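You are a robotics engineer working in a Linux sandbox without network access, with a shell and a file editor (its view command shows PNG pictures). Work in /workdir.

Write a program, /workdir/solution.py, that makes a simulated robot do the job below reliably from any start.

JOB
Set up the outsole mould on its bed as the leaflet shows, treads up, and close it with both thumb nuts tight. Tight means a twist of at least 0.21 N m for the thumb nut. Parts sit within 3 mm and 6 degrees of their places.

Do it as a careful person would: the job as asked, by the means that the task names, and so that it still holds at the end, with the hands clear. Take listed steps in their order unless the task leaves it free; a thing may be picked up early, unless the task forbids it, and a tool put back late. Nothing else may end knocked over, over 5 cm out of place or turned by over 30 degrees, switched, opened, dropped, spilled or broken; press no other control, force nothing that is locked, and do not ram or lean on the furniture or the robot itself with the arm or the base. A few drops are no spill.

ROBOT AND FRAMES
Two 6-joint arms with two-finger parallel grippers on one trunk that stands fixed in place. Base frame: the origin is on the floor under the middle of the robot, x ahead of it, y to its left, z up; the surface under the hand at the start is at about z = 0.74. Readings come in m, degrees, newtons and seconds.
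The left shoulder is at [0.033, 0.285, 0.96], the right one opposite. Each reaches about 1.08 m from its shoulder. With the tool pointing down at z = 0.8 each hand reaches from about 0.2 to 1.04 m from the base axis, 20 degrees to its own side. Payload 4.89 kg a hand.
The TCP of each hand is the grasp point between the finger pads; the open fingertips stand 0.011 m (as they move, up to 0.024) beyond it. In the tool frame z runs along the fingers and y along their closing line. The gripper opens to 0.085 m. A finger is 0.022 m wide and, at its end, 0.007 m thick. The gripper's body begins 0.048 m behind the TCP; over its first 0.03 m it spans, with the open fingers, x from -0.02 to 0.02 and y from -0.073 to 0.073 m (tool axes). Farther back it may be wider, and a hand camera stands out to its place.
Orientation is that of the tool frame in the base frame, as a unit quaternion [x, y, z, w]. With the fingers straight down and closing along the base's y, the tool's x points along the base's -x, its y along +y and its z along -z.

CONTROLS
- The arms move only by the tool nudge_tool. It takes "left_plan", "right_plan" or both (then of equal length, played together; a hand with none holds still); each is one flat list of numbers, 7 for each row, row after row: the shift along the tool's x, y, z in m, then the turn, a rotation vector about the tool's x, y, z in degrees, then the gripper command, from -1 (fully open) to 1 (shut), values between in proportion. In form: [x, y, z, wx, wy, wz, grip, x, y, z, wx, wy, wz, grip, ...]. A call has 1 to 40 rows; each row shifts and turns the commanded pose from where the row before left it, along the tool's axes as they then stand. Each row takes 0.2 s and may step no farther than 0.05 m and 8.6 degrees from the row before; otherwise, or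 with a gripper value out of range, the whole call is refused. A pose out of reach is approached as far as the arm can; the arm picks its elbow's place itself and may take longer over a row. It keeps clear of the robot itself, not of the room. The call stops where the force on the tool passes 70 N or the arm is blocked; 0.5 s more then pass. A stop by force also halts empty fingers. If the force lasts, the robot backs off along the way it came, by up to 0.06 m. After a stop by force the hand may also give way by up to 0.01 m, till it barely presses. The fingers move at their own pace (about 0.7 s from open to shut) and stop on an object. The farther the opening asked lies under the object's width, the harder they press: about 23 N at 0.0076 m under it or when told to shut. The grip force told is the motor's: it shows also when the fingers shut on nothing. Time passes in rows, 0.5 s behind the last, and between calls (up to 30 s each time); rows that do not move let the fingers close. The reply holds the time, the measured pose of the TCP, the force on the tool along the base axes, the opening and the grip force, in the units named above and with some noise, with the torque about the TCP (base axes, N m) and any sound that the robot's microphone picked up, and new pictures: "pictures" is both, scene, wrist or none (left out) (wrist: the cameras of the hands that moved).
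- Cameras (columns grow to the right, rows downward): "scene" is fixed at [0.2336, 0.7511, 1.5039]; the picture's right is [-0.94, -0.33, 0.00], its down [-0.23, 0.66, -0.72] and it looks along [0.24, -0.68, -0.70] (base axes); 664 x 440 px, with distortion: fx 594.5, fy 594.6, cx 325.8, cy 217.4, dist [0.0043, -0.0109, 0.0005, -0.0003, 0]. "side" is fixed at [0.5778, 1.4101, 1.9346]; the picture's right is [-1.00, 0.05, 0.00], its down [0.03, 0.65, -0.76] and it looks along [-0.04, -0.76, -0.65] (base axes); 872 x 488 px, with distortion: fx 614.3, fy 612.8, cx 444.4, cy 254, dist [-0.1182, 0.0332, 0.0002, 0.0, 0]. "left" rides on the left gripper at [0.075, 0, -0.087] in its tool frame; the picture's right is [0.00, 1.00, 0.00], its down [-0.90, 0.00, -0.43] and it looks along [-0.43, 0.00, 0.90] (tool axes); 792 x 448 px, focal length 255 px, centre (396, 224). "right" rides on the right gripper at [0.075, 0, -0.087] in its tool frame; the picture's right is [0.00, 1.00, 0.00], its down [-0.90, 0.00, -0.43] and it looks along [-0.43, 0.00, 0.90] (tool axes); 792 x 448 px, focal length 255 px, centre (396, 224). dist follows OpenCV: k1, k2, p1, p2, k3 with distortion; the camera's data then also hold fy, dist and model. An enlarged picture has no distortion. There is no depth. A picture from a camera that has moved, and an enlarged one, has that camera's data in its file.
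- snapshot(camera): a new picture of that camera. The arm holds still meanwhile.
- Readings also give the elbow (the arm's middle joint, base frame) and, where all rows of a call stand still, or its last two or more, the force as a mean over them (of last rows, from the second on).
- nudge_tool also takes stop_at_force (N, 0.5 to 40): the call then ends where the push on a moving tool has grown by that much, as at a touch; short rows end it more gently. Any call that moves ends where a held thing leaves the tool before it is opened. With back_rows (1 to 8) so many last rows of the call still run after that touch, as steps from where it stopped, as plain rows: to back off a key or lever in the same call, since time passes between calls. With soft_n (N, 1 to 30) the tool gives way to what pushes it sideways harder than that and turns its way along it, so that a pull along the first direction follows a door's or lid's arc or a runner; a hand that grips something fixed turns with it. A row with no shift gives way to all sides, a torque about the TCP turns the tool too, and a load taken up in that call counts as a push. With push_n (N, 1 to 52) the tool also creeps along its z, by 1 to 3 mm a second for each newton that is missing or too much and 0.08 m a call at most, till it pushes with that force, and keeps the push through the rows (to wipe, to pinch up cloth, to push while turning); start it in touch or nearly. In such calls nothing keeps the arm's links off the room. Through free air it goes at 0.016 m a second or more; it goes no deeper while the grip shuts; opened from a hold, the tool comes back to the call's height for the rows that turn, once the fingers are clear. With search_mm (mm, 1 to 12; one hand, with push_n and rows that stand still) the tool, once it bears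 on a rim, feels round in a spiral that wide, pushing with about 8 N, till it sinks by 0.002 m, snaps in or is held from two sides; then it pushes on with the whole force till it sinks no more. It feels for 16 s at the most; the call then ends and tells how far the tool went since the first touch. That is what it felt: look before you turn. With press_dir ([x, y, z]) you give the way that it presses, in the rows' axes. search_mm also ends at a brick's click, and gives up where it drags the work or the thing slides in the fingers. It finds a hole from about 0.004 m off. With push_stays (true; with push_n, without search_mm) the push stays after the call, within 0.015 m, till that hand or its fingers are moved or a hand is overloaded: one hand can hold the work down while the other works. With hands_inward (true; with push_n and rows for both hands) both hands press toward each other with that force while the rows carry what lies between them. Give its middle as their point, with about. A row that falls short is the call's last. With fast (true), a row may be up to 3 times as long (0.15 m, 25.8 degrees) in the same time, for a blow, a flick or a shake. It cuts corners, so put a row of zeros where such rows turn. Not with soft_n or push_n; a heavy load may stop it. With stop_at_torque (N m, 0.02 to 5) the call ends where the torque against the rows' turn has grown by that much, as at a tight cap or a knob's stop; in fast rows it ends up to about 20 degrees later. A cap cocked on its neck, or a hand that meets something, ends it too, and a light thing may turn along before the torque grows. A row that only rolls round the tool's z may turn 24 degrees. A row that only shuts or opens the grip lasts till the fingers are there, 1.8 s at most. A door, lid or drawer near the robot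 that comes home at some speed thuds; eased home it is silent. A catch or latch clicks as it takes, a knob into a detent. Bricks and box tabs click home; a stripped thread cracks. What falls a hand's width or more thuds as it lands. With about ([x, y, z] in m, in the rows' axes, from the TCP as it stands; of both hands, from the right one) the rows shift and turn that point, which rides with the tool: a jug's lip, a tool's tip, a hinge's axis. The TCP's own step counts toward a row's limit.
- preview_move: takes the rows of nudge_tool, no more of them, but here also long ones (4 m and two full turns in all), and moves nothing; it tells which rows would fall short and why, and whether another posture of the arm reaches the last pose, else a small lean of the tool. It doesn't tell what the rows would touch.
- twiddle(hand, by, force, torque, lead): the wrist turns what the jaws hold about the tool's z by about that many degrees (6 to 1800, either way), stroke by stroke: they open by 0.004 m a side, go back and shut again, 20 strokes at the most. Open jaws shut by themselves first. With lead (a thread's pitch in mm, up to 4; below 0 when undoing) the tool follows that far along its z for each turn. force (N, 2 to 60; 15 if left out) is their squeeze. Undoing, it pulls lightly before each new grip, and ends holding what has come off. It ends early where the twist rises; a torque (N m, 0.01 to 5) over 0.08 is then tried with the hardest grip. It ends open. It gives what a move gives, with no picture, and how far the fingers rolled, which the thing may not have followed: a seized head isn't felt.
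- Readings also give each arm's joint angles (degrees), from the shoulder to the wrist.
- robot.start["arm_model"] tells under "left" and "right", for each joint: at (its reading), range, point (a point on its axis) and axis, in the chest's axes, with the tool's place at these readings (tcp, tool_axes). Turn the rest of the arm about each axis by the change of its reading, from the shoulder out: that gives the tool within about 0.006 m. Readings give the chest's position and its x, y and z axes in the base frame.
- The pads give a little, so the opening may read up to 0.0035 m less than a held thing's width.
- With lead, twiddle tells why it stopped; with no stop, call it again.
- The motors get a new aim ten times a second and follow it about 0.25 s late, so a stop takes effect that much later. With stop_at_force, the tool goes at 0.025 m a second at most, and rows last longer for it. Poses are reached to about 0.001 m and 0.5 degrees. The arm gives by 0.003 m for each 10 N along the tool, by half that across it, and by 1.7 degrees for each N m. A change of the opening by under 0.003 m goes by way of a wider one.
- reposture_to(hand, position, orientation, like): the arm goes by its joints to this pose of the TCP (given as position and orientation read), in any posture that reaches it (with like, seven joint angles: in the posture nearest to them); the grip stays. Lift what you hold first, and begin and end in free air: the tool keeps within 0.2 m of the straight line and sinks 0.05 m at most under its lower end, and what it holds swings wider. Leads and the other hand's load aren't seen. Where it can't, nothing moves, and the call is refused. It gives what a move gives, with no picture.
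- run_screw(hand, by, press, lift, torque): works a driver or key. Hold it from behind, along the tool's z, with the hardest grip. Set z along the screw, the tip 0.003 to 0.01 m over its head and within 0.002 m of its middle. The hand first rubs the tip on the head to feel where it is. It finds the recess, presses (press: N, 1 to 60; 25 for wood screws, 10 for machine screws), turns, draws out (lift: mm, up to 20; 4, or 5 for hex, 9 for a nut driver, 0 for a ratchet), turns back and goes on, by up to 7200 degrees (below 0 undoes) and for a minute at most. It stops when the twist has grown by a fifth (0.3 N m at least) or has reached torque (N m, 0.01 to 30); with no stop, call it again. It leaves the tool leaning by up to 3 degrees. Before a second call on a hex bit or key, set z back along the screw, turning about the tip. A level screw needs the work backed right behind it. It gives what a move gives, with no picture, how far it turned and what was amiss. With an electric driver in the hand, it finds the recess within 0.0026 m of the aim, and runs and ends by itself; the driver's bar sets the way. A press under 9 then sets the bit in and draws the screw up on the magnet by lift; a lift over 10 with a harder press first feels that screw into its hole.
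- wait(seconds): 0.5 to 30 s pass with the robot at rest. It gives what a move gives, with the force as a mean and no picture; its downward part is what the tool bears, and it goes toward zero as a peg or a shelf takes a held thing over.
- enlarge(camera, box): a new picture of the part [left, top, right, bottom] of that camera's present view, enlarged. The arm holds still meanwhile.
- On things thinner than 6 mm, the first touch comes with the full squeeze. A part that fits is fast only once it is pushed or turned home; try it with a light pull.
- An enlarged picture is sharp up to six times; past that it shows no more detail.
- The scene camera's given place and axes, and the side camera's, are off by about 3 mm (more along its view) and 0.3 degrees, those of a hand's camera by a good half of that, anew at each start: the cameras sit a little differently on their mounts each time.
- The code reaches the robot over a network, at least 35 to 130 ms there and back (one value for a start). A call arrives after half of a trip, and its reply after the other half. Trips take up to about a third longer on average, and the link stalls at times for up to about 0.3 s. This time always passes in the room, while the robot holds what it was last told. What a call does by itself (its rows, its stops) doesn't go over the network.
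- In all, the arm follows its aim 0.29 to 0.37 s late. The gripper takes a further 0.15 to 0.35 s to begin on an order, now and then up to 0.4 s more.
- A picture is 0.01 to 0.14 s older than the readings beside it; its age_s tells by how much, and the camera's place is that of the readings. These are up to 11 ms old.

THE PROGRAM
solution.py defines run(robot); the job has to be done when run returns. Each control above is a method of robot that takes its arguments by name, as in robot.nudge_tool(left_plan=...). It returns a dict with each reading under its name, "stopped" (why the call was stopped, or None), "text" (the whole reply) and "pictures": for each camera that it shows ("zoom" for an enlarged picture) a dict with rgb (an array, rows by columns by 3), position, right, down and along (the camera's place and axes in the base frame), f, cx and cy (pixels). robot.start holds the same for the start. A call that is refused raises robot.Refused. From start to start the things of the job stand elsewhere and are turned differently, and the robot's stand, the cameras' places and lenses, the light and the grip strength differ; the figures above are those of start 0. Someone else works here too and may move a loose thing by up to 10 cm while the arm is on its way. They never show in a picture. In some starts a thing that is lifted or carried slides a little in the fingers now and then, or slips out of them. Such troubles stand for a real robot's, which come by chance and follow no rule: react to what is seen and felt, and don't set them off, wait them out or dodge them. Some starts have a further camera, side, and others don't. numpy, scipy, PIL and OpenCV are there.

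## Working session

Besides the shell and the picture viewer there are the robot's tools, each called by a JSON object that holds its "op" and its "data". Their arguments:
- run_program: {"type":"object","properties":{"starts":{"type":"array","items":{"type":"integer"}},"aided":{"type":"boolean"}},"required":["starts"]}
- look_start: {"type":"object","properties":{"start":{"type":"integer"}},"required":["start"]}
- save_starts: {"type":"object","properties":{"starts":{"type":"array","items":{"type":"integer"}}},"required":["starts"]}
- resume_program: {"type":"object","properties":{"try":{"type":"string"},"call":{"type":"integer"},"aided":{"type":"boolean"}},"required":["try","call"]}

Start 0 reads:
time_s: 0.0
left_position: [0.6198, 0.1699, 1.0581]
left_orientation: [0.0, 1.0, 0.0, 0.0]
left_contact_force: [0.3, 0.0, 0.1]
left_torque: [-0.02, -0.01, 0.04]
left_width: 0.0851
left_gripper_force: 0.0
left_joint angles: [11.4, 15.4, 0.0, 84.8, 100.2, 90.0, 11.5]
left_elbow: [0.1681, 0.3901, 1.3716]
right_position: [0.6686, -0.3218, 1.0876]
right_orientation: [0.0, 1.0, 0.0, 0.0]
right_contact_force: [-0.7, -0.2, 0.1]
right_torque: [0.01, 0.0, 0.0]
right_width: 0.0854
right_gripper_force: 0.1
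right_joint angles: [-3.4, 15.2, 0.0, 80.7, 95.9, 90.0, -3.4]
right_elbow: [0.173, -0.4176, 1.3697]
chest position: [0.0, 0.0, 0.9599]
chest axes: [[1.0, 0.0004, 0.0], [-0.0004, 1.0, 0.0], [0.0, 0.0, 1.0]]
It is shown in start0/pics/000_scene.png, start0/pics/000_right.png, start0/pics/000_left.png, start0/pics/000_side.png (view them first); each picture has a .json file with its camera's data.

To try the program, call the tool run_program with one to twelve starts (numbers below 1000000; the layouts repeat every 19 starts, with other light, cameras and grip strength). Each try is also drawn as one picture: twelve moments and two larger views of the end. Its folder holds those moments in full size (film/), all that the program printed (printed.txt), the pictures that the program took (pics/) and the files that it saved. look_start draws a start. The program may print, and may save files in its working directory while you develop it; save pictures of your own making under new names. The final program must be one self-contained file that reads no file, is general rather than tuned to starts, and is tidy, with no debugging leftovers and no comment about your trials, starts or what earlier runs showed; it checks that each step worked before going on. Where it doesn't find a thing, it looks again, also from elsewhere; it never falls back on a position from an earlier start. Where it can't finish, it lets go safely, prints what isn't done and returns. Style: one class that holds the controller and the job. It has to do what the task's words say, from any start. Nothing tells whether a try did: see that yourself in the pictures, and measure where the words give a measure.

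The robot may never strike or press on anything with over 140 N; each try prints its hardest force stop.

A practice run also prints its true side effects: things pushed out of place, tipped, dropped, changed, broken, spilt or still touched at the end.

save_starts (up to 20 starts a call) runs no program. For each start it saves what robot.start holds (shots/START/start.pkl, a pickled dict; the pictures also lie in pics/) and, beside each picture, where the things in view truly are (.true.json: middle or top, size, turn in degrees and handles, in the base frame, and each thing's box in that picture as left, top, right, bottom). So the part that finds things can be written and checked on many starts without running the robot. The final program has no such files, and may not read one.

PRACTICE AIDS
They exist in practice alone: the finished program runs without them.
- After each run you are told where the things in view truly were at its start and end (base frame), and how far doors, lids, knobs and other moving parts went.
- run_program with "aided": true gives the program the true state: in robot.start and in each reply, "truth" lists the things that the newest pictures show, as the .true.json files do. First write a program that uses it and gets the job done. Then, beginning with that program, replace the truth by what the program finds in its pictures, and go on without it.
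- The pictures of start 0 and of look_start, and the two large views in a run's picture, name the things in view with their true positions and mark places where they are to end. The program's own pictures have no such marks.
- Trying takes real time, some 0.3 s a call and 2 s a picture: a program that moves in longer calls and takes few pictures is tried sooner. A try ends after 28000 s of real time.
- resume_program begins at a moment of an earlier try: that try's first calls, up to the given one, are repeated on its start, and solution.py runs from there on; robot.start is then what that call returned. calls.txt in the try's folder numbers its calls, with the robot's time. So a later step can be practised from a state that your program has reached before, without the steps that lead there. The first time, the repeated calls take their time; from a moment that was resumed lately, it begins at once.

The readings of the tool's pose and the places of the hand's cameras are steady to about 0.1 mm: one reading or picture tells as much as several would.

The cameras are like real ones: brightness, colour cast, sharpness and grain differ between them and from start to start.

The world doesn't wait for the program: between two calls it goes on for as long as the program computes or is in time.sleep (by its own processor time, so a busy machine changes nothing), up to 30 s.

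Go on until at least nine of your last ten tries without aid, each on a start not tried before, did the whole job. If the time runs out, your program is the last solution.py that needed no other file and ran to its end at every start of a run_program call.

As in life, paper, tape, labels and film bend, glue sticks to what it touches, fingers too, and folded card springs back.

```bash
cd /workdir; ls -laR . | head -50; for f in start0/pics/*.json; do echo $f; cat $f; echo; done; nproc; python3 -c "import cv2, scipy, numpy; print(cv2.__version__, scipy.__version__, numpy.__version__)"
```

```text
.:
total 16
drwxr-xr-x  4 agent agent 4096 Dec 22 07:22 .
drwxr-xr-x 22 root  root  4096 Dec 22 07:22 ..
drwxr-xr-x  2 agent agent 4096 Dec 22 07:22 pics
drwxr-xr-x  3 agent agent 4096 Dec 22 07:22 start0

./pics:
total 8
drwxr-xr-x 2 agent agent 4096 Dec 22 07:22 .
drwxr-xr-x 4 agent agent 4096 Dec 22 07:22 ..

./start0:
total 12
drwxr-xr-x 3 agent agent 4096 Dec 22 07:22 .
drwxr-xr-x 4 agent agent 4096 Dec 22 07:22 ..
drwxr-xr-x 2 agent agent 4096 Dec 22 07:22 pics

./start0/pics:
total 1816
drwxr-xr-x 2 agent agent   4096 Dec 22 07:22 .
drwxr-xr-x 3 agent agent   4096 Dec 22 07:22 ..
-rw-r--r-- 1 agent agent    193 Jan  1  1970 000_left.json
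-rw-r--r-- 1 agent agent 466048 Jan  1  1970 000_left.png
-rw-r--r-- 1 agent agent    196 Jan  1  1970 000_right.json
-rw-r--r-- 1 agent agent 446307 Jan  1  1970 000_right.png
-rw-r--r-- 1 agent agent    278 Jan  1  1970 000_scene.json
-rw-r--r-- 1 agent agent 383402 Jan  1  1970 000_scene.png
-rw-r--r-- 1 agent agent    273 Jan  1  1970 000_side.json
-rw-r--r-- 1 agent agent 535131 Jan  1  1970 000_side.png
start0/pics/000_left.json
{"position": [0.5455, 0.1695, 1.1462], "right": [-0.0011, 1.0, 0.0011], "down": [0.9023, 0.0005, 0.431], "along": [0.431, 0.0015, -0.9023], "f": 255.0, "cx": 396.0, "cy": 224.0, "age_s": 0.038}
start0/pics/000_right.json
{"position": [0.5934, -0.3218, 1.1751], "right": [-0.0016, 1.0, 0.0012], "down": [0.9024, 0.0008, 0.4311], "along": [0.4311, 0.0018, -0.9024], "f": 255.0, "cx": 396.0, "cy": 224.0, "age_s": 0.022}
start0/pics/000_scene.json
{"position": [0.2336, 0.7511, 1.5039], "right": [-0.9423, -0.3347, 0.0], "down": [-0.2327, 0.6552, -0.7188], "along": [0.2406, -0.6773, -0.6953], "f": 594.5, "cx": 325.8, "cy": 217.4, "fy": 594.6, "dist": [0.0043, -0.0109, 0.0005, -0.0003, 0], "model": "radial", "age_s": 0.043}
start0/pics/000_side.json
{"position": [0.5778, 1.4101, 1.9346], "right": [-0.9989, 0.0469, 0.0], "down": [0.0306, 0.6519, -0.7577], "along": [-0.0355, -0.7569, -0.6526], "f": 614.3, "cx": 444.4, "cy": 254.0, "fy": 612.8, "dist": [-0.1182, 0.0332, 0.0002, 0.0, 0], "model": "radial", "age_s": 0.026}
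2
4.12.0 1.16.1 2.3.5
```

View /workdir/start0/pics/000_scene.png

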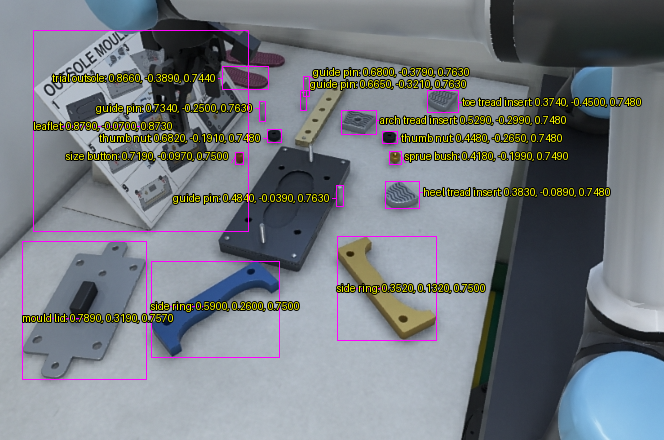

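View /workdir/start0/pics/000_right.png

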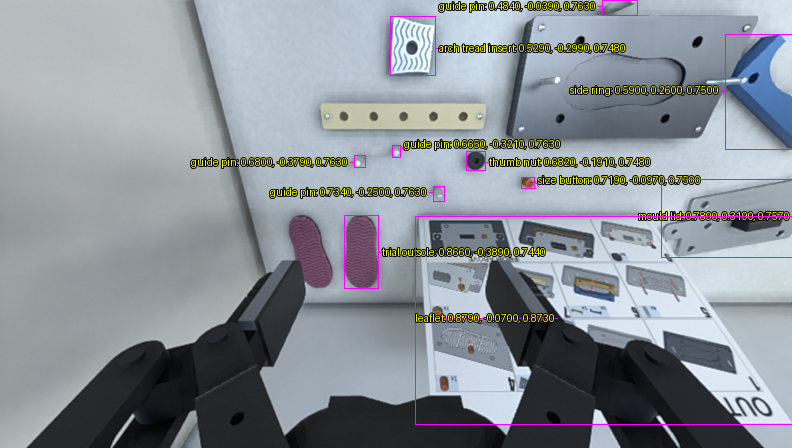

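View /workdir/start0/pics/000_left.png

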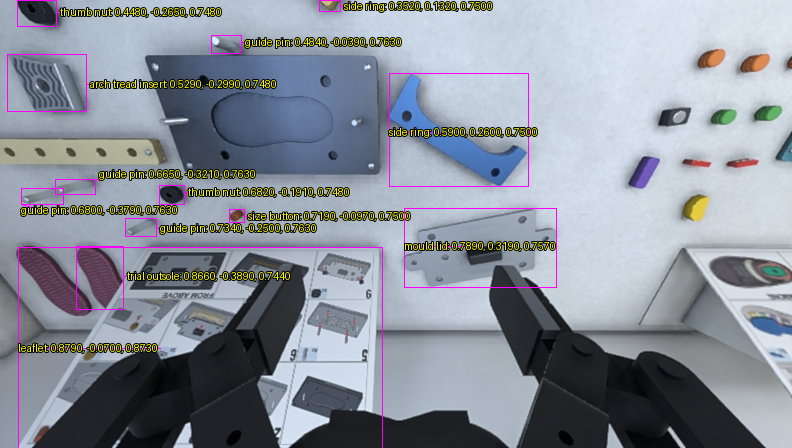

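View /workdir/start0/pics/000_side.png

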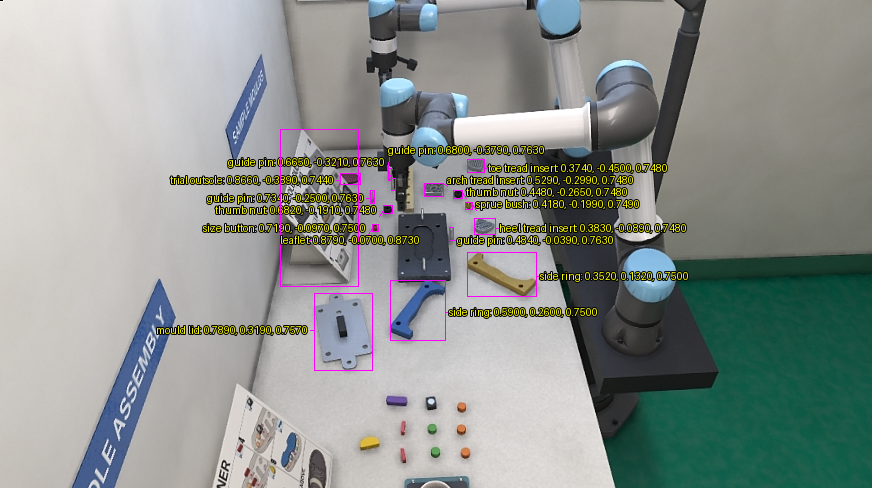

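{"op": "save_starts", "data": {"starts": [0,1,2,3,4,5,6,7,8,9,10,11,12,13,14,15,16,17,18]}}

```text
shots/0: start.pkl, pics/000_scene.true.json, pics/000_right.true.json, pics/000_left.true.json, pics/000_side.true.json
shots/1: start.pkl, pics/000_scene.true.json, pics/000_right.true.json, pics/000_left.true.json, pics/000_side.true.json
shots/2: start.pkl, pics/000_scene.true.json, pics/000_right.true.json, pics/000_left.true.json, pics/000_side.true.json
shots/3: start.pkl, pics/000_scene.true.json, pics/000_right.true.json, pics/000_left.true.json, pics/000_side.true.json
shots/4: start.pkl, pics/000_scene.true.json, pics/000_right.true.json, pics/000_left.true.json, pics/000_side.true.json
shots/5: start.pkl, pics/000_scene.true.json, pics/000_right.true.json, pics/000_left.true.json, pics/000_side.true.json
shots/6: start.pkl, pics/000_scene.true.json, pics/000_right.true.json, pics/000_left.true.json, pics/000_side.true.json
shots/7: start.pkl, pics/000_scene.true.json, pics/000_right.true.json, pics/000_left.true.json, pics/000_side.true.json
shots/8: start.pkl, pics/000_scene.true.json, pics/000_right.true.json, pics/000_left.true.json, pics/000_side.true.json
shots/9: start.pkl, pics/000_scene.true.json, pics/000_right.true.json, pics/000_left.true.json, pics/000_side.true.json
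shots/10: start.pkl, pics/000_scene.true.json, pics/000_right.true.json, pics/000_left.true.json, pics/000_side.true.json
shots/11: start.pkl, pics/000_scene.true.json, pics/000_right.true.json, pics/000_left.true.json, pics/000_side.true.json
shots/12: start.pkl, pics/000_scene.true.json, pics/000_right.true.json, pics/000_left.true.json, pics/000_side.true.json
shots/13: start.pkl, pics/000_scene.true.json, pics/000_right.true.json, pics/000_left.true.json, pics/000_side.true.json
shots/14: start.pkl, pics/000_scene.true.json, pics/000_right.true.json, pics/000_left.true.json, pics/000_side.true.json
shots/15: start.pkl, pics/000_scene.true.json, pics/000_right.true.json, pics/000_left.true.json, pics/000_side.true.json
shots/16: start.pkl, pics/000_scene.true.json, pics/000_right.true.json, pics/000_left.true.json, pics/000_side.true.json
shots/17: start.pkl, pics/000_scene.true.json, pics/000_right.true.json, pics/000_left.true.json, pics/000_side.true.json
shots/18: start.pkl, pics/000_scene.true.json, pics/000_right.true.json, pics/000_left.true.json, pics/000_side.true.json
```

```bash
cd /workdir; ls shots/0 shots/0/pics; cat shots/0/pics/000_side.true.json; python3 -c "
import pickle
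s=pickle.load(open('shots/0/start.pkl','rb'))
for k,v in s.items():
    if k=='pictures':
        for c,p in v.items(): print(c,{kk:(vv if kk!='rgb' else vv.shape) for kk,vv in p.items()})
    else: print(k,repr(v))
"
```

```text
shots/0:
pics
start.pkl

shots/0/pics:
000_left.json
000_left.png
000_left.true.json
000_right.json
000_right.png
000_right.true.json
000_scene.json
000_scene.png
000_scene.true.json
000_side.json
000_side.png
000_side.true.json
{"time_s": 0.0, "things": [{"name": "heel tread insert", "centre": [0.383, -0.089, 0.748], "size": [0.052, 0.057, 0.016], "yaw": -128.0, "tilt": 0, "foot_top_z": [0.74, 0.756], "box": [474, 218, 495, 234]}, {"name": "arch tread insert", "centre": [0.529, -0.299, 0.748], "size": [0.055, 0.067, 0.016], "yaw": -95.0, "tilt": 0, "foot_top_z": [0.74, 0.756], "box": [424, 183, 443, 196]}, {"name": "toe tread insert", "centre": [0.374, -0.45, 0.748], "size": [0.055, 0.068, 0.016], "yaw": -14.0, "tilt": 0, "foot_top_z": [0.74, 0.756], "box": [467, 159, 484, 172]}, {"name": "size button", "centre": [0.719, -0.097, 0.75], "size": [0.015, 0.015, 0.019], "yaw": 171.0, "tilt": 0, "foot_top_z": [0.74, 0.759], "box": [372, 224, 378, 231]}, {"name": "guide pin", "centre": [0.484, -0.039, 0.763], "size": [0.012, 0.012, 0.046], "yaw": 42.0, "tilt": 0, "foot_top_z": [0.74, 0.786], "box": [449, 227, 453, 240]}, {"name": "guide pin", "centre": [0.665, -0.321, 0.763], "size": [0.012, 0.012, 0.046], "yaw": 28.0, "tilt": 0, "foot_top_z": [0.74, 0.786], "box": [391, 178, 395, 190]}, {"name": "guide pin", "centre": [0.68, -0.379, 0.763], "size": [0.012, 0.012, 0.046], "yaw": 44.0, "tilt": 0, "foot_top_z": [0.74, 0.786], "box": [388, 168, 391, 180]}, {"name": "guide pin", "centre": [0.734, -0.25, 0.763], "size": [0.012, 0.012, 0.046], "yaw": -146.0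, "tilt": 0, "foot_top_z": [0.74, 0.786], "box": [370, 190, 374, 203]}, {"name": "side ring", "centre": [0.352, 0.132, 0.75], "size": [0.2, 0.062, 0.02], "yaw": 139.0, "tilt": 0, "foot_top_z": [0.74, 0.76], "box": [467, 252, 536, 296]}, {"name": "side ring", "centre": [0.59, 0.26, 0.75], "size": [0.2, 0.062, 0.02], "yaw": -120.0, "tilt": 0, "foot_top_z": [0.74, 0.76], "box": [390, 280, 445, 340]}, {"name": "mould lid", "centre": [0.789, 0.319, 0.757], "size": [0.272, 0.124, 0.033], "yaw": 103.0, "tilt": 0, "foot_top_z": [0.74, 0.773], "box": [314, 293, 372, 370]}, {"name": "sprue bush", "centre": [0.418, -0.199, 0.749], "size": [0.022, 0.022, 0.019], "yaw": 7.0, "tilt": 0, "foot_top_z": [0.74, 0.759], "box": [465, 202, 472, 209]}, {"name": "thumb nut", "centre": [0.682, -0.191, 0.748], "size": [0.03, 0.029, 0.016], "yaw": -12.0, "tilt": 0, "foot_top_z": [0.74, 0.756], "box": [383, 205, 392, 213]}, {"name": "thumb nut", "centre": [0.448, -0.265, 0.748], "size": [0.03, 0.029, 0.016], "yaw": 47.0, "tilt": 0, "foot_top_z": [0.74, 0.756], "box": [453, 190, 462, 198]}, {"name": "trial outsole", "centre": [0.866, -0.389, 0.744], "size": [0.165, 0.069, 0.009], "yaw": -4.0, "tilt": 0, "foot_top_z": [0.74, 0.749], "box": [340, 173, 360, 184]}, {"name": "leaflet", "centre": [0.879, -0.07, 0.873], "size": [0.42, 0.193, 0.265], "yaw": -90.0, "tilt": 0, "foot_top_z": [0.74, 1.005], "box": [280, 129, 358, 286]}]}stopped None
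text 'time_s: 0.0\nleft_position: [0.6198, 0.1699, 1.0581]\nleft_orientation: [0.0, 1.0, 0.0, 0.0]\nleft_contact_force: [0.3, 0.0, 0.1]\nleft_torque: [-0.02, -0.01, 0.04]\nleft_width: 0.0851\nleft_gripper_force: 0.0\nleft_joint angles: [11.4, 15.4, 0.0, 84.8, 100.2, 90.0, 11.5]\nleft_elbow: [0.1681, 0.3901, 1.3716]\nright_position: [0.6686, -0.3218, 1.0876]\nright_orientation: [0.0, 1.0, 0.0, 0.0]\nright_contact_force: [-0.7, -0.2, 0.1]\nright_torque: [0.01, 0.0, 0.0]\nright_width: 0.0854\nright_gripper_force: 0.1\nright_joint angles: [-3.4, 15.2, 0.0, 80.7, 95.9, 90.0, -3.4]\nright_elbow: [0.173, -0.4176, 1.3697]\nchest position: [0.0, 0.0, 0.9599]\nchest axes: [[1.0, 0.0004, 0.0], [-0.0004, 1.0, 0.0], [0.0, 0.0, 1.0]]'
time_s 0.0
left_position [0.6198, 0.1699, 1.0581]
left_orientation [0.0, 1.0, 0.0, 0.0]
left_contact_force [0.3, 0.0, 0.1]
left_torque [-0.02, -0.01, 0.04]
left_width 0.0851
left_gripper_force 0.0
left_joint angles [11.4, 15.4, 0.0, 84.8, 100.2, 90.0, 11.5]
left_elbow [0.1681, 0.3901, 1.3716]
right_position [0.6686, -0.3218, 1.0876]
right_orientation [0.0, 1.0, 0.0, 0.0]
right_contact_force [-0.7, -0.2, 0.1]
right_torque [0.01, 0.0, 0.0]
right_width 0.0854
right_gripper_force 0.1
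right_joint angles [-3.4, 15.2, 0.0, 80.7, 95.9, 90.0, -3.4]
right_elbow [0.173, -0.4176, 1.3697]
chest position [0.0, 0.0, 0.9599]
chest axes [[1.0, 0.0004, 0.0], [-0.0004, 1.0, 0.0], [0.0, 0.0, 1.0]]
scene {'position': array([0.2336, 0.7511, 1.5039]), 'right': array([-0.9423, -0.3347,  0.    ]), 'down': array([-0.2327,  0.6552, -0.7188]), 'along': array([ 0.2406, -0.6773, -0.6953]), 'f': 594.5, 'cx': 325.8, 'cy': 217.4, 'fy': 594.6, 'dist': array([ 0.0043, -0.0109,  0.0005, -0.0003,  0.    ]), 'model': 'radial', 'age_s': 0.043, 'rgb': (440, 664, 3)}
right {'position': array([ 0.5934, -0.3218,  1.1751]), 'right': array([-0.0016,  1.    ,  0.0012]), 'down': array([9.024e-01, 8.000e-04, 4.311e-01]), 'along': array([ 0.4311,  0.0018, -0.9024]), 'f': 255.0, 'cx': 396.0, 'cy': 224.0, 'age_s': 0.022, 'rgb': (448, 792, 3)}
left {'position': array([0.5455, 0.1695, 1.1462]), 'right': array([-0.0011,  1.    ,  0.0011]), 'down': array([9.023e-01, 5.000e-04, 4.310e-01]), 'along': array([ 0.431 ,  0.0015, -0.9023]), 'f': 255.0, 'cx': 396.0, 'cy': 224.0, 'age_s': 0.038, 'rgb': (448, 792, 3)}
side {'position': array([0.5778, 1.4101, 1.9346]), 'right': array([-0.9989,  0.0469,  0.    ]), 'down': array([ 0.0306,  0.6519, -0.7577]), 'along': array([-0.0355, -0.7569, -0.6526]), 'f': 614.3, 'cx': 444.4, 'cy': 254.0, 'fy': 612.8, 'dist': array([-0.1182,  0.0332,  0.0002,  0.    ,  0.    ]), 'model': 'radial', 'age_s': 0.026, 'rgb': (488, 872, 3)}
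arm_model {'left': {'at': [11.44, 15.4, 0.0, 84.82, 100.23, 90.0, 11.46], 'range': [[-170.0, 170.0], [-95.0, 112.0], [0.0, 0.0], [2.0, 164.0], [-66.0, 273.0], [-170.0, 170.0], [-175.0, 175.0]], 'point': [[0.06, 0.42, 0.0], [0.0326, 0.2847, 0.0], [0.0326, 0.2847, 0.0], [0.1692, 0.3907, 0.4097], [0.5474, 0.3142, 0.3402], [0.5222, 0.1897, 0.3402], [0.6202, 0.1699, 0.2402]], 'axis': [[0.0, 0.0, -1.0], [0.1984, 0.9801, 0.0], [0.0, 0.0, 0.0], [0.1984, 0.9801, 0.0], [-0.1984, -0.9801, 0.0], [0.9801, -0.1984, 0.0001], [-0.0001, 0.0001, 1.0]], 'slides': [False, False, False, False, False, False, False], 'tcp': [0.6202, 0.1699, 0.0981], 'tool_axes': [[-1.0, -0.0004, -0.0001], [-0.0004, 1.0, -0.0001], [0.0001, -0.0001, -1.0]]}, 'right': {'at': [-3.4, 15.23, 0.0, 80.69, 95.92, 90.01, -3.42], 'range': [[-170.0, 170.0], [-95.0, 112.0], [0.0, 0.0], [2.0, 164.0], [-66.0, 273.0], [-170.0, 170.0], [-175.0, 175.0]], 'point': [[0.06, -0.42, 0.0], [0.0682, -0.2822, 0.0], [0.0682, -0.2822, 0.0], [0.1718, -0.4196, 0.4101], [0.5611, -0.4428, 0.3697], [0.5686, -0.316, 0.3697], [0.6684, -0.322, 0.2697]], 'axis': [[0.0, 0.0, 1.0], [0.0594, 0.9982, 0.0], [0.0, 0.0, 0.0], [0.0594, 0.9982, 0.0], [-0.0594, -0.9982, 0.0], [-0.9982, 0.0594, -0.0001], [0.0001, -0.0002, -1.0]], 'slides': [False, False, False, False, False, False, False], 'tcp': [0.6685, -0.322, 0.1276], 'tool_axes': [[-1.0, -0.0004, -0.0001], [-0.0004, 1.0, -0.0002], [0.0001, -0.0002, -1.0]]}}
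```

```bash
cd /workdir; python3 -c "
import pickle,json,glob,numpy as np
for i in range(19):
    s=pickle.load(open(f'shots/{i}/start.pkl','rb'))
    print(i,list(s['pictures']),s['left_position'],s['right_position'],s['chest position'],s['chest axes'][0], s['pictures']['scene']['position'], s['pictures']['left']['f'])
    th={}
    for f in glob.glob(f'shots/{i}/pics/*.true.json'):
        for t in json.load(open(f))['things']:
            th[(t['name'],tuple(t['centre']))]=t
    print('   ','; '.join(f\"{t['name'].replace(' tread insert','')} {t['centre'][0]:.2f},{t['centre'][1]:.2f},{t['foot_top_z'][0]:.3f} y{t['yaw']:.0f} t{t['tilt']}\" for k,t in sorted(th.items())))
"
python3 -c "
from PIL import Image
for cam,sc in (('scene',1),):
  for part in range(2):
    ims=[Image.open(f'/workdir/shots/{i}/pics/000_{cam}.png') for i in range(part*9+1,part*9+10)]
    W,H=664,440
    M=Image.new('RGB',(W*3,H*3))
    for k,im in enumerate(ims): M.paste(im,((k%3)*W,(k//3)*H))
    M.save(f'/tmp/m_{cam}{part}.png')
"
```

```text
0 ['scene', 'right', 'left', 'side'] [0.6198, 0.1699, 1.0581] [0.6686, -0.3218, 1.0876] [0.0, 0.0, 0.9599] [1.0, 0.0004, 0.0] [0.2336 0.7511 1.5039] 255.0
    arch 0.53,-0.30,0.740 y-95 t0; guide pin 0.48,-0.04,0.740 y42 t0; guide pin 0.67,-0.32,0.740 y28 t0; guide pin 0.68,-0.38,0.740 y44 t0; guide pin 0.73,-0.25,0.740 y-146 t0; heel 0.38,-0.09,0.740 y-128 t0; leaflet 0.88,-0.07,0.740 y-90 t0; mould lid 0.79,0.32,0.740 y103 t0; side ring 0.35,0.13,0.740 y139 t0; side ring 0.59,0.26,0.740 y-120 t0; size button 0.72,-0.10,0.740 y171 t0; sprue bush 0.42,-0.20,0.740 y7 t0; thumb nut 0.45,-0.27,0.740 y47 t0; thumb nut 0.68,-0.19,0.740 y-12 t0; toe 0.37,-0.45,0.740 y-14 t0; trial outsole 0.87,-0.39,0.740 y-4 t0
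1 ['scene', 'right', 'left', 'side'] [0.5522, 0.0956, 1.0486] [0.5074, -0.342, 1.0523] [0.0001, -0.0002, 0.96] [1.0, 0.0, 0.0] [0.8054 0.5346 1.7258] 255.0
    arch 0.64,-0.33,0.740 y97 t0; guide pin 0.61,-0.20,0.740 y-13 t0; guide pin 0.69,-0.04,0.740 y-156 t0; guide pin 0.83,-0.18,0.740 y25 t0; guide pin 0.91,-0.21,0.740 y-166 t0; heel 0.56,-0.15,0.740 y91 t0; mould lid 0.99,0.32,0.740 y136 t0; side ring 0.55,0.10,0.740 y45 t0; side ring 0.78,0.34,0.740 y-99 t0; size button 0.88,-0.42,0.740 y88 t0; sprue bush 0.72,-0.49,0.740 y122 t0; thumb nut 0.69,-0.44,0.740 y-146 t0; thumb nut 0.91,-0.12,0.740 y95 t0; toe 0.90,-0.34,0.740 y15 t0
2 ['scene', 'right', 'left', 'side'] [0.5331, 0.1734, 1.0226] [0.5643, -0.3915, 1.022] [0.0001, -0.0002, 0.9601] [1.0, 0.0004, 0.0] [0.6729 0.8403 1.4839] 255.0
    arch 0.75,-0.45,0.740 y-103 t0; guide pin 0.49,-0.01,0.740 y-175 t0; guide pin 0.50,-0.20,0.740 y-165 t0; guide pin 0.52,0.05,0.740 y-49 t0; guide pin 0.53,-0.14,0.740 y-7 t0; heel 0.76,-0.28,0.740 y-148 t0; mould lid 0.91,0.35,0.740 y76 t0; side ring 0.41,0.29,0.740 y-98 t0; side ring 0.76,0.20,0.740 y-91 t0; size button 0.61,-0.31,0.740 y-113 t0; sprue bush 0.75,-0.17,0.740 y76 t0; thumb nut 0.41,-0.09,0.740 y-39 t0; thumb nut 0.54,-0.33,0.740 y-7 t0; toe 0.52,-0.41,0.740 y153 t0; trial outsole 0.92,-0.39,0.740 y-4 t0
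3 ['scene', 'right', 'left', 'side'] [0.5276, 0.1887, 1.1026] [0.5454, -0.3011, 1.0684] [-0.0, -0.0001, 0.96] [1.0, 0.0, 0.0] [0.6247 0.9204 1.8759] 255.0
    arch 0.54,-0.22,0.740 y9 t0; guide pin 0.70,-0.47,0.740 y17 t0; guide pin 0.73,-0.13,0.740 y-120 t0; guide pin 0.77,-0.23,0.740 y-70 t0; guide pin 0.80,-0.42,0.740 y157 t0; heel 0.78,0.04,0.740 y-109 t0; mould lid 0.84,0.32,0.740 y-90 t0; side ring 0.46,0.20,0.740 y144 t0; side ring 0.70,0.28,0.740 y-103 t0; size button 0.61,-0.23,0.740 y-83 t0; sprue bush 0.51,-0.15,0.740 y-67 t0; thumb nut 0.44,-0.06,0.740 y-61 t0; thumb nut 0.50,-0.50,0.740 y97 t0; toe 0.74,-0.30,0.740 y45 t0
4 ['scene', 'right', 'left', 'side'] [0.5282, 0.1878, 1.0289] [0.501, -0.3389, 1.0769] [-0.0, -0.0001, 0.9601] [1.0, 0.0, 0.0] [0.7662 1.061  1.7348] 255.0
    arch 0.54,-0.29,0.740 y11 t0; guide pin 0.67,-0.27,0.740 y164 t0; guide pin 0.86,-0.48,0.740 y83 t0; guide pin 0.88,-0.34,0.740 y-14 t0; guide pin 0.90,-0.13,0.740 y39 t0; heel 0.61,-0.04,0.740 y104 t0; mould lid 1.02,0.36,0.740 y38 t0; side ring 0.59,0.26,0.740 y-156 t0; side ring 0.80,0.31,0.740 y-99 t0; size button 0.87,-0.04,0.740 y5 t0; sprue bush 0.61,-0.26,0.740 y-66 t0; thumb nut 0.63,-0.40,0.740 y162 t0; thumb nut 0.70,-0.50,0.740 y138 t0; toe 0.73,-0.38,0.740 y-120 t0
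5 ['scene', 'right', 'left', 'side'] [0.5449, 0.1317, 1.0711] [0.4843, -0.4296, 1.0251] [0.0, -0.0, 0.9599] [1.0, 0.0004, 0.0] [0.0683 0.6381 1.4505] 255.0
    arch 0.48,-0.51,0.740 y21 t0; guide pin 0.64,-0.32,0.740 y19 t0; guide pin 0.69,-0.21,0.740 y89 t0; guide pin 0.79,-0.40,0.740 y4 t0; guide pin 0.79,-0.27,0.740 y-74 t0; heel 0.47,-0.08,0.740 y160 t0; mould lid 0.83,0.26,0.740 y46 t0; side ring 0.39,0.29,0.740 y-66 t0; side ring 0.61,0.23,0.740 y92 t0; size button 0.72,-0.38,0.740 y-170 t0; sprue bush 0.73,-0.34,0.740 y98 t0; thumb nut 0.51,-0.18,0.740 y-107 t0; thumb nut 0.55,-0.33,0.740 y-65 t0; toe 0.37,-0.19,0.740 y-58 t0
6 ['scene', 'right', 'left', 'side'] [0.6334, 0.2474, 1.0218] [0.6191, -0.3219, 1.0418] [0.0, -0.0, 0.9599] [1.0, 0.0004, 0.0] [0.9333 0.7344 1.5392] 255.0
    arch support 0.74,0.56,0.740 y-97 t0; arch 0.51,-0.23,0.740 y-88 t0; guide pin 0.59,-0.30,0.740 y145 t0; guide pin 0.77,-0.04,0.740 y7 t0; guide pin 0.77,-0.01,0.740 y9 t0; guide pin 0.85,-0.12,0.740 y-42 t0; heel 0.82,-0.47,0.740 y84 t0; light module 0.67,0.56,0.740 y-82 t0; mould lid 0.90,0.32,0.740 y-110 t0; side ring 0.50,0.25,0.740 y-80 t0; side ring 0.69,0.32,0.740 y-108 t0; size button 0.67,-0.21,0.740 y-97 t0; sprue bush 0.78,-0.18,0.740 y-49 t0; thumb nut 0.64,-0.34,0.740 y124 t0; thumb nut 0.76,0.11,0.740 y-178 t0; toe 0.53,-0.13,0.740 y134 t0
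7 ['scene', 'right', 'left', 'side'] [0.6886, 0.1949, 1.0111] [0.6643, -0.4114, 1.1042] [-0.0002, 0.0001, 0.96] [1.0, 0.0, 0.0] [0.9357 1.5095 1.9583] 255.0
    arch 0.73,-0.28,0.740 y73 t0; guide pin 0.59,-0.27,0.740 y-44 t0; guide pin 0.66,-0.16,0.740 y109 t0; guide pin 0.87,-0.02,0.740 y-78 t0; guide pin 0.88,-0.29,0.740 y129 t0; heel 0.58,0.07,0.740 y-15 t0; mould lid 1.00,0.38,0.740 y130 t0; side ring 0.53,0.36,0.740 y-102 t0; side ring 0.70,0.23,0.740 y-117 t0; size button 0.63,-0.42,0.740 y-122 t0; sprue bush 0.93,-0.16,0.740 y16 t0; thumb nut 0.60,-0.16,0.740 y64 t0; thumb nut 0.89,-0.35,0.740 y-126 t0; toe 0.66,-0.04,0.740 y-47 t0
8 ['scene', 'right', 'left', 'side'] [0.6448, 0.1539, 1.0404] [0.4671, -0.31, 1.1044] [-0.0002, -0.0001, 0.96] [1.0, 0.0004, 0.0] [0.0249 0.7211 1.4438] 255.0
    arch 0.70,-0.10,0.740 y140 t0; guide pin 0.45,0.02,0.740 y-105 t0; guide pin 0.46,-0.24,0.740 y-159 t0; guide pin 0.56,-0.19,0.740 y-137 t0; guide pin 0.56,-0.25,0.740 y20 t0; heel 0.42,-0.46,0.740 y31 t0; leaflet 0.88,-0.08,0.740 y-89 t0; mould lid 0.81,0.36,0.740 y106 t0; side ring 0.45,0.18,0.740 y2 t0; side ring 0.66,0.38,0.740 y-92 t0; size button 0.47,-0.19,0.740 y-131 t0; sprue bush 0.34,-0.07,0.740 y54 t0; thumb nut 0.41,-0.03,0.740 y-19 t0; thumb nut 0.69,-0.28,0.740 y90 t0; toe 0.64,-0.51,0.740 y72 t0
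9 ['scene', 'right', 'left', 'side'] [0.6164, 0.106, 1.0517] [0.578, -0.3687, 1.0686] [0.0, 0.0002, 0.96] [1.0, 0.0004, 0.0] [0.7933 1.0432 1.7837] 255.0
    arch 0.63,-0.25,0.740 y-62 t0; guide pin 0.78,-0.21,0.740 y-120 t0; guide pin 0.80,-0.07,0.740 y52 t0; guide pin 0.82,-0.16,0.740 y-147 t0; guide pin 0.85,-0.37,0.740 y-18 t0; heel 0.47,-0.14,0.740 y-55 t0; mould lid 0.96,0.31,0.740 y112 t0; side ring 0.58,0.41,0.740 y-38 t0; side ring 0.76,0.31,0.740 y77 t0; size button 0.59,-0.36,0.740 y-121 t0; sprue bush 0.56,-0.23,0.740 y151 t0; thumb nut 0.66,-0.48,0.740 y87 t0; thumb nut 0.77,-0.32,0.740 y88 t0; toe 0.47,-0.30,0.740 y-119 t0
10 ['scene', 'right', 'left', 'side'] [0.6077, 0.2016, 1.0629] [0.5142, -0.2238, 1.083] [0.0001, 0.0001, 0.9601] [1.0, 0.0, 0.0] [0.8857 0.5097 1.628 ] 255.0
    arch 0.40,-0.07,0.740 y-48 t0; guide pin 0.48,-0.17,0.740 y138 t0; guide pin 0.50,-0.38,0.740 y29 t0; guide pin 0.64,0.17,0.740 y-172 t0; guide pin 0.74,-0.23,0.740 y79 t0; heel 0.75,0.08,0.740 y148 t0; mould lid 0.79,0.28,0.740 y-172 t0; side ring 0.36,0.19,0.740 y130 t0; side ring 0.56,0.26,0.740 y-84 t0; size button 0.54,-0.41,0.740 y-128 t0; sprue bush 0.53,-0.30,0.740 y-174 t0; thumb nut 0.53,-0.13,0.740 y13 t0; thumb nut 0.76,-0.28,0.740 y62 t0; toe 0.72,-0.46,0.740 y151 t0
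11 ['scene', 'right', 'left', 'side'] [0.5564, 0.0671, 1.0679] [0.4706, -0.3044, 1.1004] [0.0, -0.0, 0.9601] [1.0, 0.0004, 0.0] [0.7154 0.5897 1.6304] 255.0
    arch 0.48,-0.45,0.740 y-57 t0; guide pin 0.37,-0.10,0.740 y-142 t0; guide pin 0.54,-0.27,0.740 y-147 t0; guide pin 0.64,-0.31,0.740 y-156 t0; guide pin 0.71,-0.33,0.740 y-120 t0; heel 0.48,-0.28,0.740 y69 t0; leaflet 0.86,-0.06,0.740 y-90 t0; mould lid 0.82,0.26,0.740 y-14 t0; side ring 0.49,0.32,0.740 y-91 t0; side ring 0.62,0.25,0.740 y-89 t0; size button 0.40,-0.26,0.740 y180 t0; sprue bush 0.41,-0.06,0.740 y93 t0; thumb nut 0.56,-0.17,0.740 y71 t0; thumb nut 0.69,-0.06,0.740 y-118 t0; toe 0.36,-0.39,0.740 y-57 t0
12 ['scene', 'right', 'left', 'side'] [0.5412, 0.1456, 1.0531] [0.5516, -0.3521, 1.1098] [-0.0002, -0.0, 0.9599] [1.0, 0.0004, 0.0] [0.8327 0.5118 1.7171] 255.0
    arch 0.47,-0.10,0.740 y-173 t0; guide pin 0.53,-0.19,0.740 y-120 t0; guide pin 0.60,-0.16,0.740 y129 t0; guide pin 0.64,-0.19,0.740 y155 t0; guide pin 0.82,-0.36,0.740 y-6 t0; heel 0.75,-0.49,0.740 y52 t0; mould lid 0.89,0.30,0.740 y163 t0; side ring 0.45,0.27,0.740 y84 t0; side ring 0.59,0.29,0.740 y106 t0; size button 0.43,-0.38,0.740 y-3 t0; sprue bush 0.78,-0.17,0.740 y141 t0; thumb nut 0.63,-0.38,0.740 y-166 t0; thumb nut 0.77,0.12,0.740 y-15 t0; toe 0.79,-0.06,0.740 y0 t0
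13 ['scene', 'right', 'left', 'side'] [0.5359, 0.1643, 1.039] [0.6362, -0.3706, 1.1071] [0.0, 0.0001, 0.96] [1.0, 0.0004, 0.0] [0.579  1.0986 1.7485] 255.0
    arch 0.46,-0.45,0.740 y31 t0; guide pin 0.33,-0.19,0.740 y-170 t0; guide pin 0.40,-0.12,0.740 y130 t0; guide pin 0.46,-0.17,0.740 y136 t0; guide pin 0.69,-0.36,0.740 y29 t0; heel 0.72,-0.14,0.740 y-96 t0; mould lid 0.77,0.23,0.740 y-179 t0; side ring 0.40,0.20,0.740 y41 t0; side ring 0.77,0.43,0.740 y176 t0; size button 0.33,-0.11,0.740 y-178 t0; sprue bush 0.51,-0.33,0.740 y161 t0; thumb nut 0.46,-0.07,0.740 y22 t0; thumb nut 0.66,-0.50,0.740 y-90 t0; toe 0.58,-0.52,0.740 y122 t0; trial outsole 0.87,-0.49,0.740 y5 t0; trial outsole 0.87,-0.39,0.740 y-4 t0
14 ['scene', 'right', 'left', 'side'] [0.5783, 0.156, 1.0719] [0.572, -0.4608, 1.1029] [-0.0001, -0.0001, 0.96] [1.0, 0.0004, 0.0] [0.117  0.6821 1.4411] 255.0
    arch 0.51,-0.37,0.740 y125 t0; guide pin 0.46,-0.17,0.740 y60 t0; guide pin 0.69,-0.20,0.740 y91 t0; guide pin 0.73,-0.39,0.740 y-15 t0; guide pin 0.77,-0.43,0.740 y14 t0; heel 0.47,-0.10,0.740 y-105 t0; mould lid 0.84,0.32,0.740 y-122 t0; side ring 0.46,0.26,0.740 y82 t0; side ring 0.66,0.26,0.740 y-84 t0; size button 0.75,-0.12,0.740 y13 t0; sprue bush 0.64,-0.55,0.740 y144 t0; thumb nut 0.52,-0.26,0.740 y-77 t0; thumb nut 0.60,-0.23,0.740 y116 t0; toe 0.45,-0.49,0.740 y-171 t0
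15 ['scene', 'right', 'left', 'side'] [0.5235, 0.2007, 1.0418] [0.564, -0.2815, 1.0331] [-0.0, -0.0, 0.9602] [1.0, 0.0, 0.0] [0.8614 0.4294 1.7518] 255.0
    arch 0.57,-0.49,0.740 y48 t0; guide pin 0.33,-0.37,0.740 y-164 t0; guide pin 0.71,-0.19,0.740 y-67 t0; guide pin 0.72,0.04,0.740 y-35 t0; guide pin 0.75,-0.34,0.740 y-149 t0; heel 0.46,-0.02,0.740 y178 t0; leaflet 0.88,-0.07,0.740 y-90 t0; mould lid 0.76,0.32,0.740 y-93 t0; side ring 0.36,0.13,0.740 y46 t0; side ring 0.57,0.28,0.740 y66 t0; size button 0.73,-0.10,0.740 y-152 t0; sprue bush 0.53,-0.41,0.740 y-106 t0; thumb nut 0.49,-0.20,0.740 y18 t0; thumb nut 0.56,-0.29,0.740 y168 t0; toe 0.32,-0.23,0.740 y134 t0; trial outsole 0.86,-0.39,0.740 y-4 t0
16 ['scene', 'right', 'left', 'side'] [0.5603, 0.0173, 1.0808] [0.5859, -0.4707, 1.082] [-0.0, 0.0001, 0.96] [1.0, 0.0004, 0.0] [0.8591 0.535  1.6289] 255.0
    arch 0.63,-0.43,0.740 y20 t0; guide pin 0.43,-0.33,0.740 y123 t0; guide pin 0.52,-0.14,0.740 y-68 t0; guide pin 0.79,-0.39,0.740 y178 t0; guide pin 0.82,-0.30,0.740 y132 t0; heel 0.81,-0.51,0.740 y131 t0; mould lid 0.85,0.22,0.740 y-71 t0; side ring 0.55,0.19,0.740 y107 t0; side ring 0.68,0.15,0.740 y-101 t0; size button 0.48,-0.23,0.740 y-146 t0; sprue bush 0.61,-0.58,0.740 y-11 t0; thumb nut 0.46,-0.50,0.740 y161 t0; thumb nut 0.65,-0.33,0.740 y-159 t0; toe 0.57,-0.30,0.740 y-73 t0
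17 ['scene', 'right', 'left', 'side'] [0.5577, 0.057, 1.0703] [0.6397, -0.4346, 1.0708] [0.0001, -0.0, 0.96] [1.0, 0.0, 0.0] [0.1976 1.4336 1.8015] 255.0
    arch 0.33,-0.27,0.740 y5 t0; guide pin 0.39,-0.03,0.740 y58 t0; guide pin 0.47,-0.07,0.739 y107 t90; guide pin 0.67,-0.23,0.740 y-140 t0; guide pin 0.70,-0.54,0.740 y-20 t0; heel 0.48,-0.24,0.740 y16 t0; mould lid 0.80,0.27,0.740 y-128 t0; side ring 0.38,0.31,0.740 y110 t0; side ring 0.52,0.23,0.740 y-94 t0; size button 0.57,-0.36,0.740 y-64 t0; sprue bush 0.70,-0.09,0.740 y-43 t0; thumb nut 0.40,-0.12,0.740 y163 t0; thumb nut 0.66,-0.38,0.740 y-157 t0; toe 0.43,-0.43,0.740 y-52 t0; trial outsole 0.86,-0.54,0.740 y5 t0; trial outsole 0.86,-0.44,0.740 y-4 t0
18 ['scene', 'right', 'left', 'side'] [0.5517, 0.0992, 1.0613] [0.6038, -0.4597, 1.0033] [0.0001, -0.0001, 0.96] [1.0, 0.0004, 0.0] [0.8622 0.8196 1.8958] 255.0
    arch 0.38,-0.32,0.740 y-55 t0; guide pin 0.47,0.02,0.740 y-165 t0; guide pin 0.55,-0.39,0.740 y-30 t0; guide pin 0.61,-0.33,0.740 y-29 t0; guide pin 0.65,-0.20,0.740 y55 t0; heel 0.76,-0.52,0.740 y19 t0; mould lid 0.86,0.26,0.740 y114 t0; side ring 0.44,0.14,0.740 y-9 t0; side ring 0.64,0.22,0.740 y-81 t0; size button 0.71,-0.06,0.740 y100 t0; sprue bush 0.56,-0.28,0.740 y102 t0; thumb nut 0.76,-0.02,0.740 y-162 t0; thumb nut 0.77,-0.23,0.740 y0 t0; toe 0.55,-0.52,0.740 y153 t0; trial outsole 0.92,-0.54,0.740 y5 t0; trial outsole 0.92,-0.44,0.740 y-4 t0
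```

View /tmp/m_scene0.png

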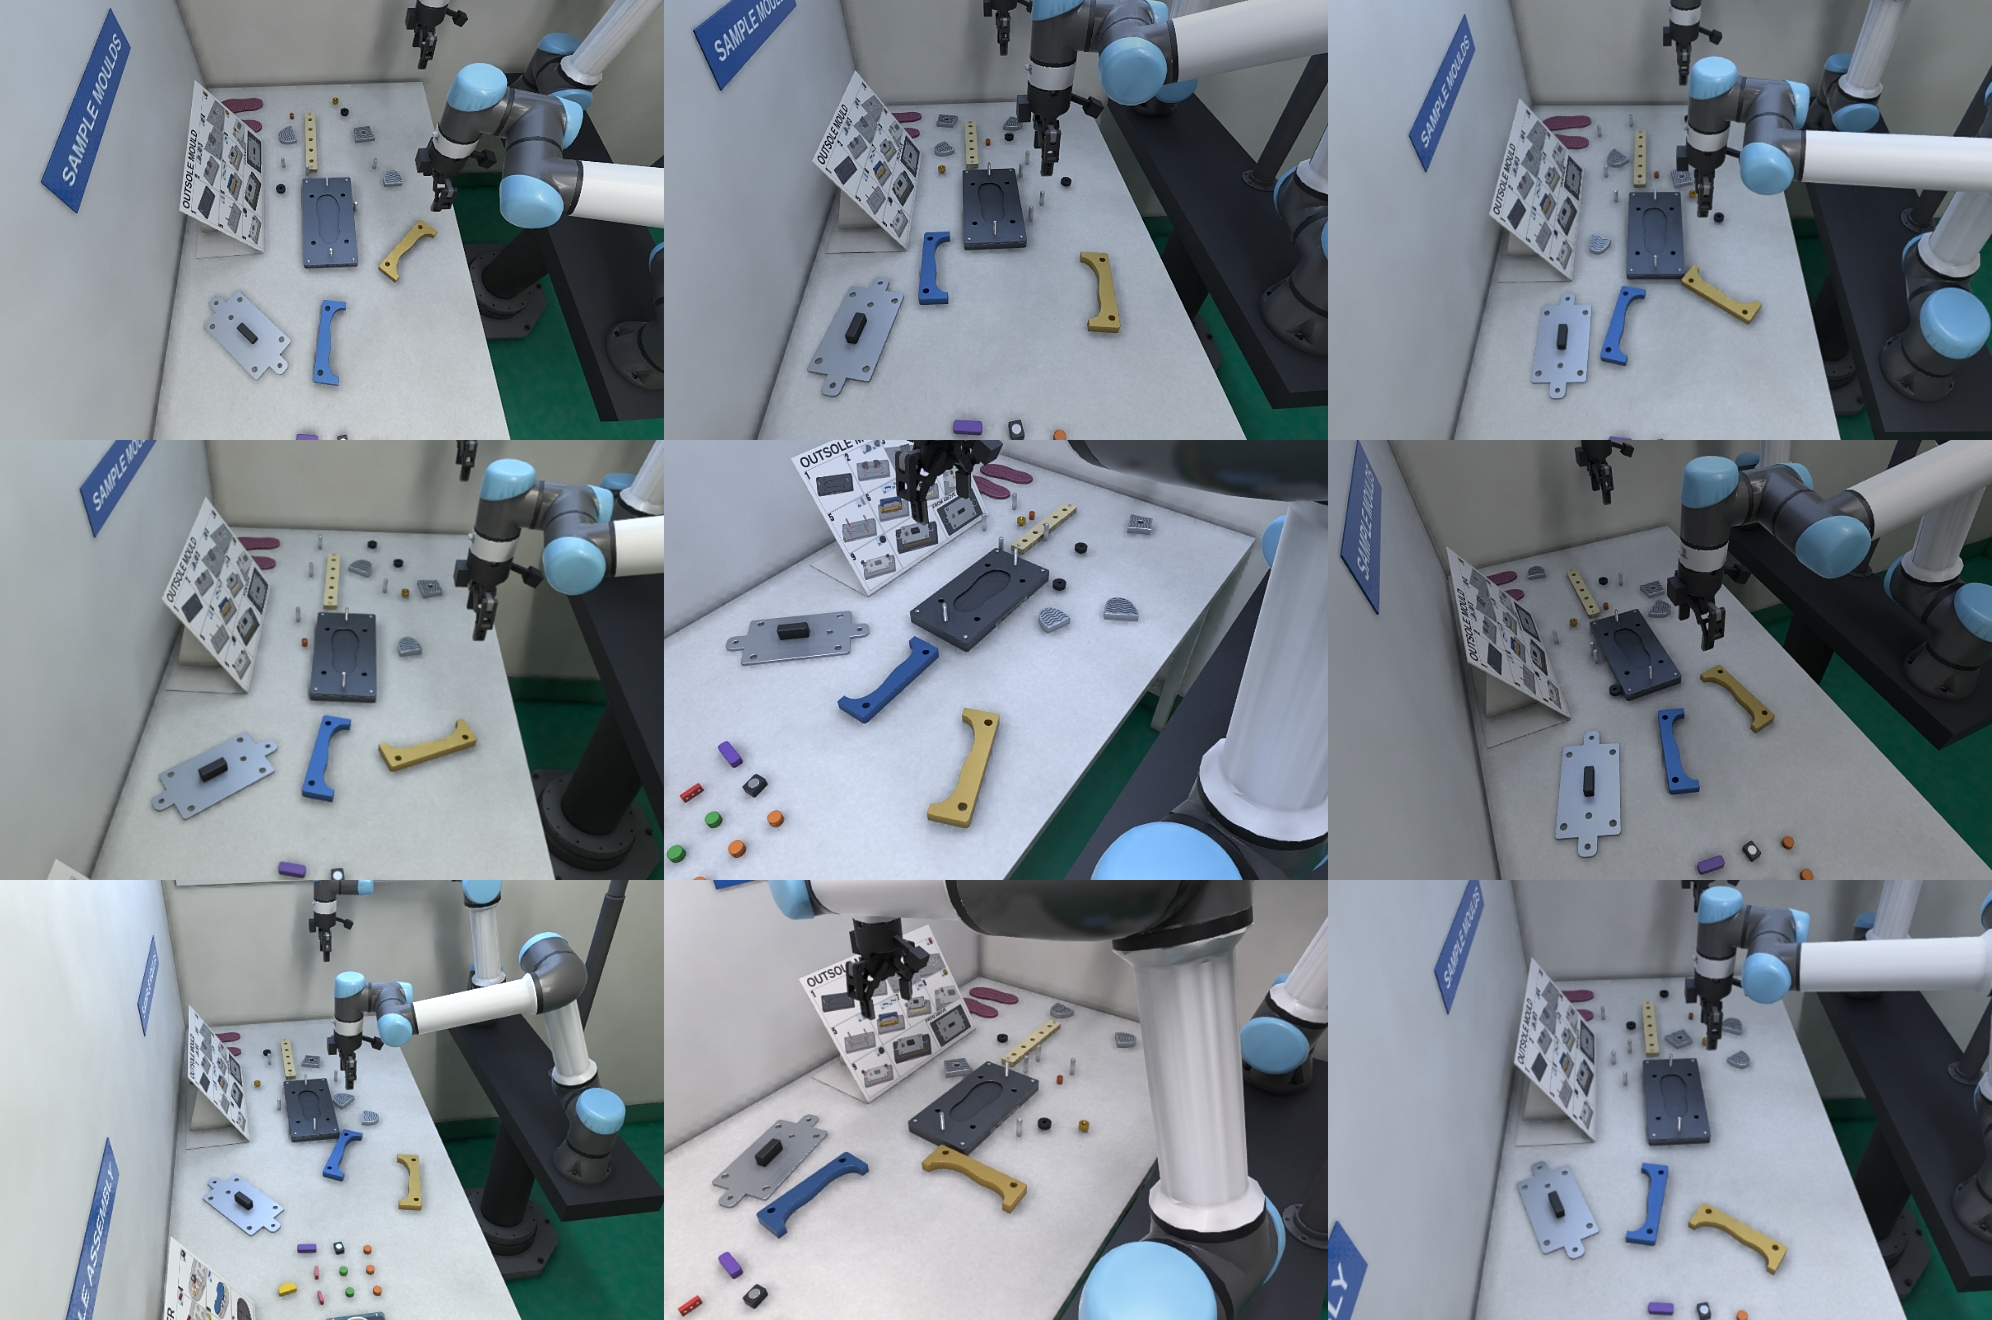

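```bash
mkdir -p /workdir/dev; cd /workdir; cat > dev/base.py <<'EOF'
import numpy as np, cv2, pickle
from scipy.spatial.transform import Rotation as Rot

def down(yaw=0.0):
    return Rot.from_euler('z', yaw, degrees=True) * Rot.from_quat([0, 1, 0, 0])

class B:
    def __init__(s, robot):
        s.r = robot; s.last = robot.start
        s.cmd = {h: (np.array(robot.start[h+'_position']), Rot.from_quat(robot.start[h+'_orientation'])) for h in ('left','right')}
        s.grip = {'left': -1, 'right': -1}
    def go(s, h, p, R=None, grip=None, step=0.045, **kw):
        p0, R0 = s.cmd[h]
        R = R0 if R is None else R
        p = np.array(p, float)
        if grip is not None: s.grip[h] = grip
        rv = (R0.inv()*R).as_rotvec()
        n = int(max(1, np.ceil(np.linalg.norm(p-p0)/step), np.ceil(np.degrees(np.linalg.norm(rv))/8.4)))
        rows = []
        for i in range(n):
            Ri = R0*Rot.from_rotvec(rv*i/n)
            rows += list(Ri.inv().apply((p-p0)/n)) + list(np.degrees(rv/n)) + [s.grip[h]]
        s.last = s.r.nudge_tool(**{h+'_plan': [float(v) for v in rows]}, **kw)
        s.cmd[h] = (p, R)
        if s.last['stopped']: print('STOP', s.last['stopped'])
        return s.last
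EOF
cat dev/base.py > solution.py; cat >> solution.py <<'EOF'

def run(robot):
    b = B(robot)
    b.go('left', [0.5, 0.45, 1.1])
    R = Rot.from_euler('y', -25, degrees=True) * down()
    r = b.go('right', [0.66, -0.07, 1.0], R, pictures='both')
    print(r['text'])
    for box in ([130,0,660,300],[200,0,400,115],[400,0,600,115],[200,100,400,215],[400,100,600,215]):
        r = robot.enlarge(camera='right', box=box)
        print(r['text'], r['pictures']['zoom']['rgb'].shape, {k:v for k,v in r['pictures']['zoom'].items() if k!='rgb'})
    R = Rot.from_euler('y', -25, degrees=True) * down(0)
    r = b.go('right', [0.72, -0.07, 1.08], R, pictures='both')
    r = robot.enlarge(camera='right', box=[130,0,660,300])
    r = robot.enlarge(camera='scene', box=[20,20,260,240])
EOF
```

```text
(no output)
```

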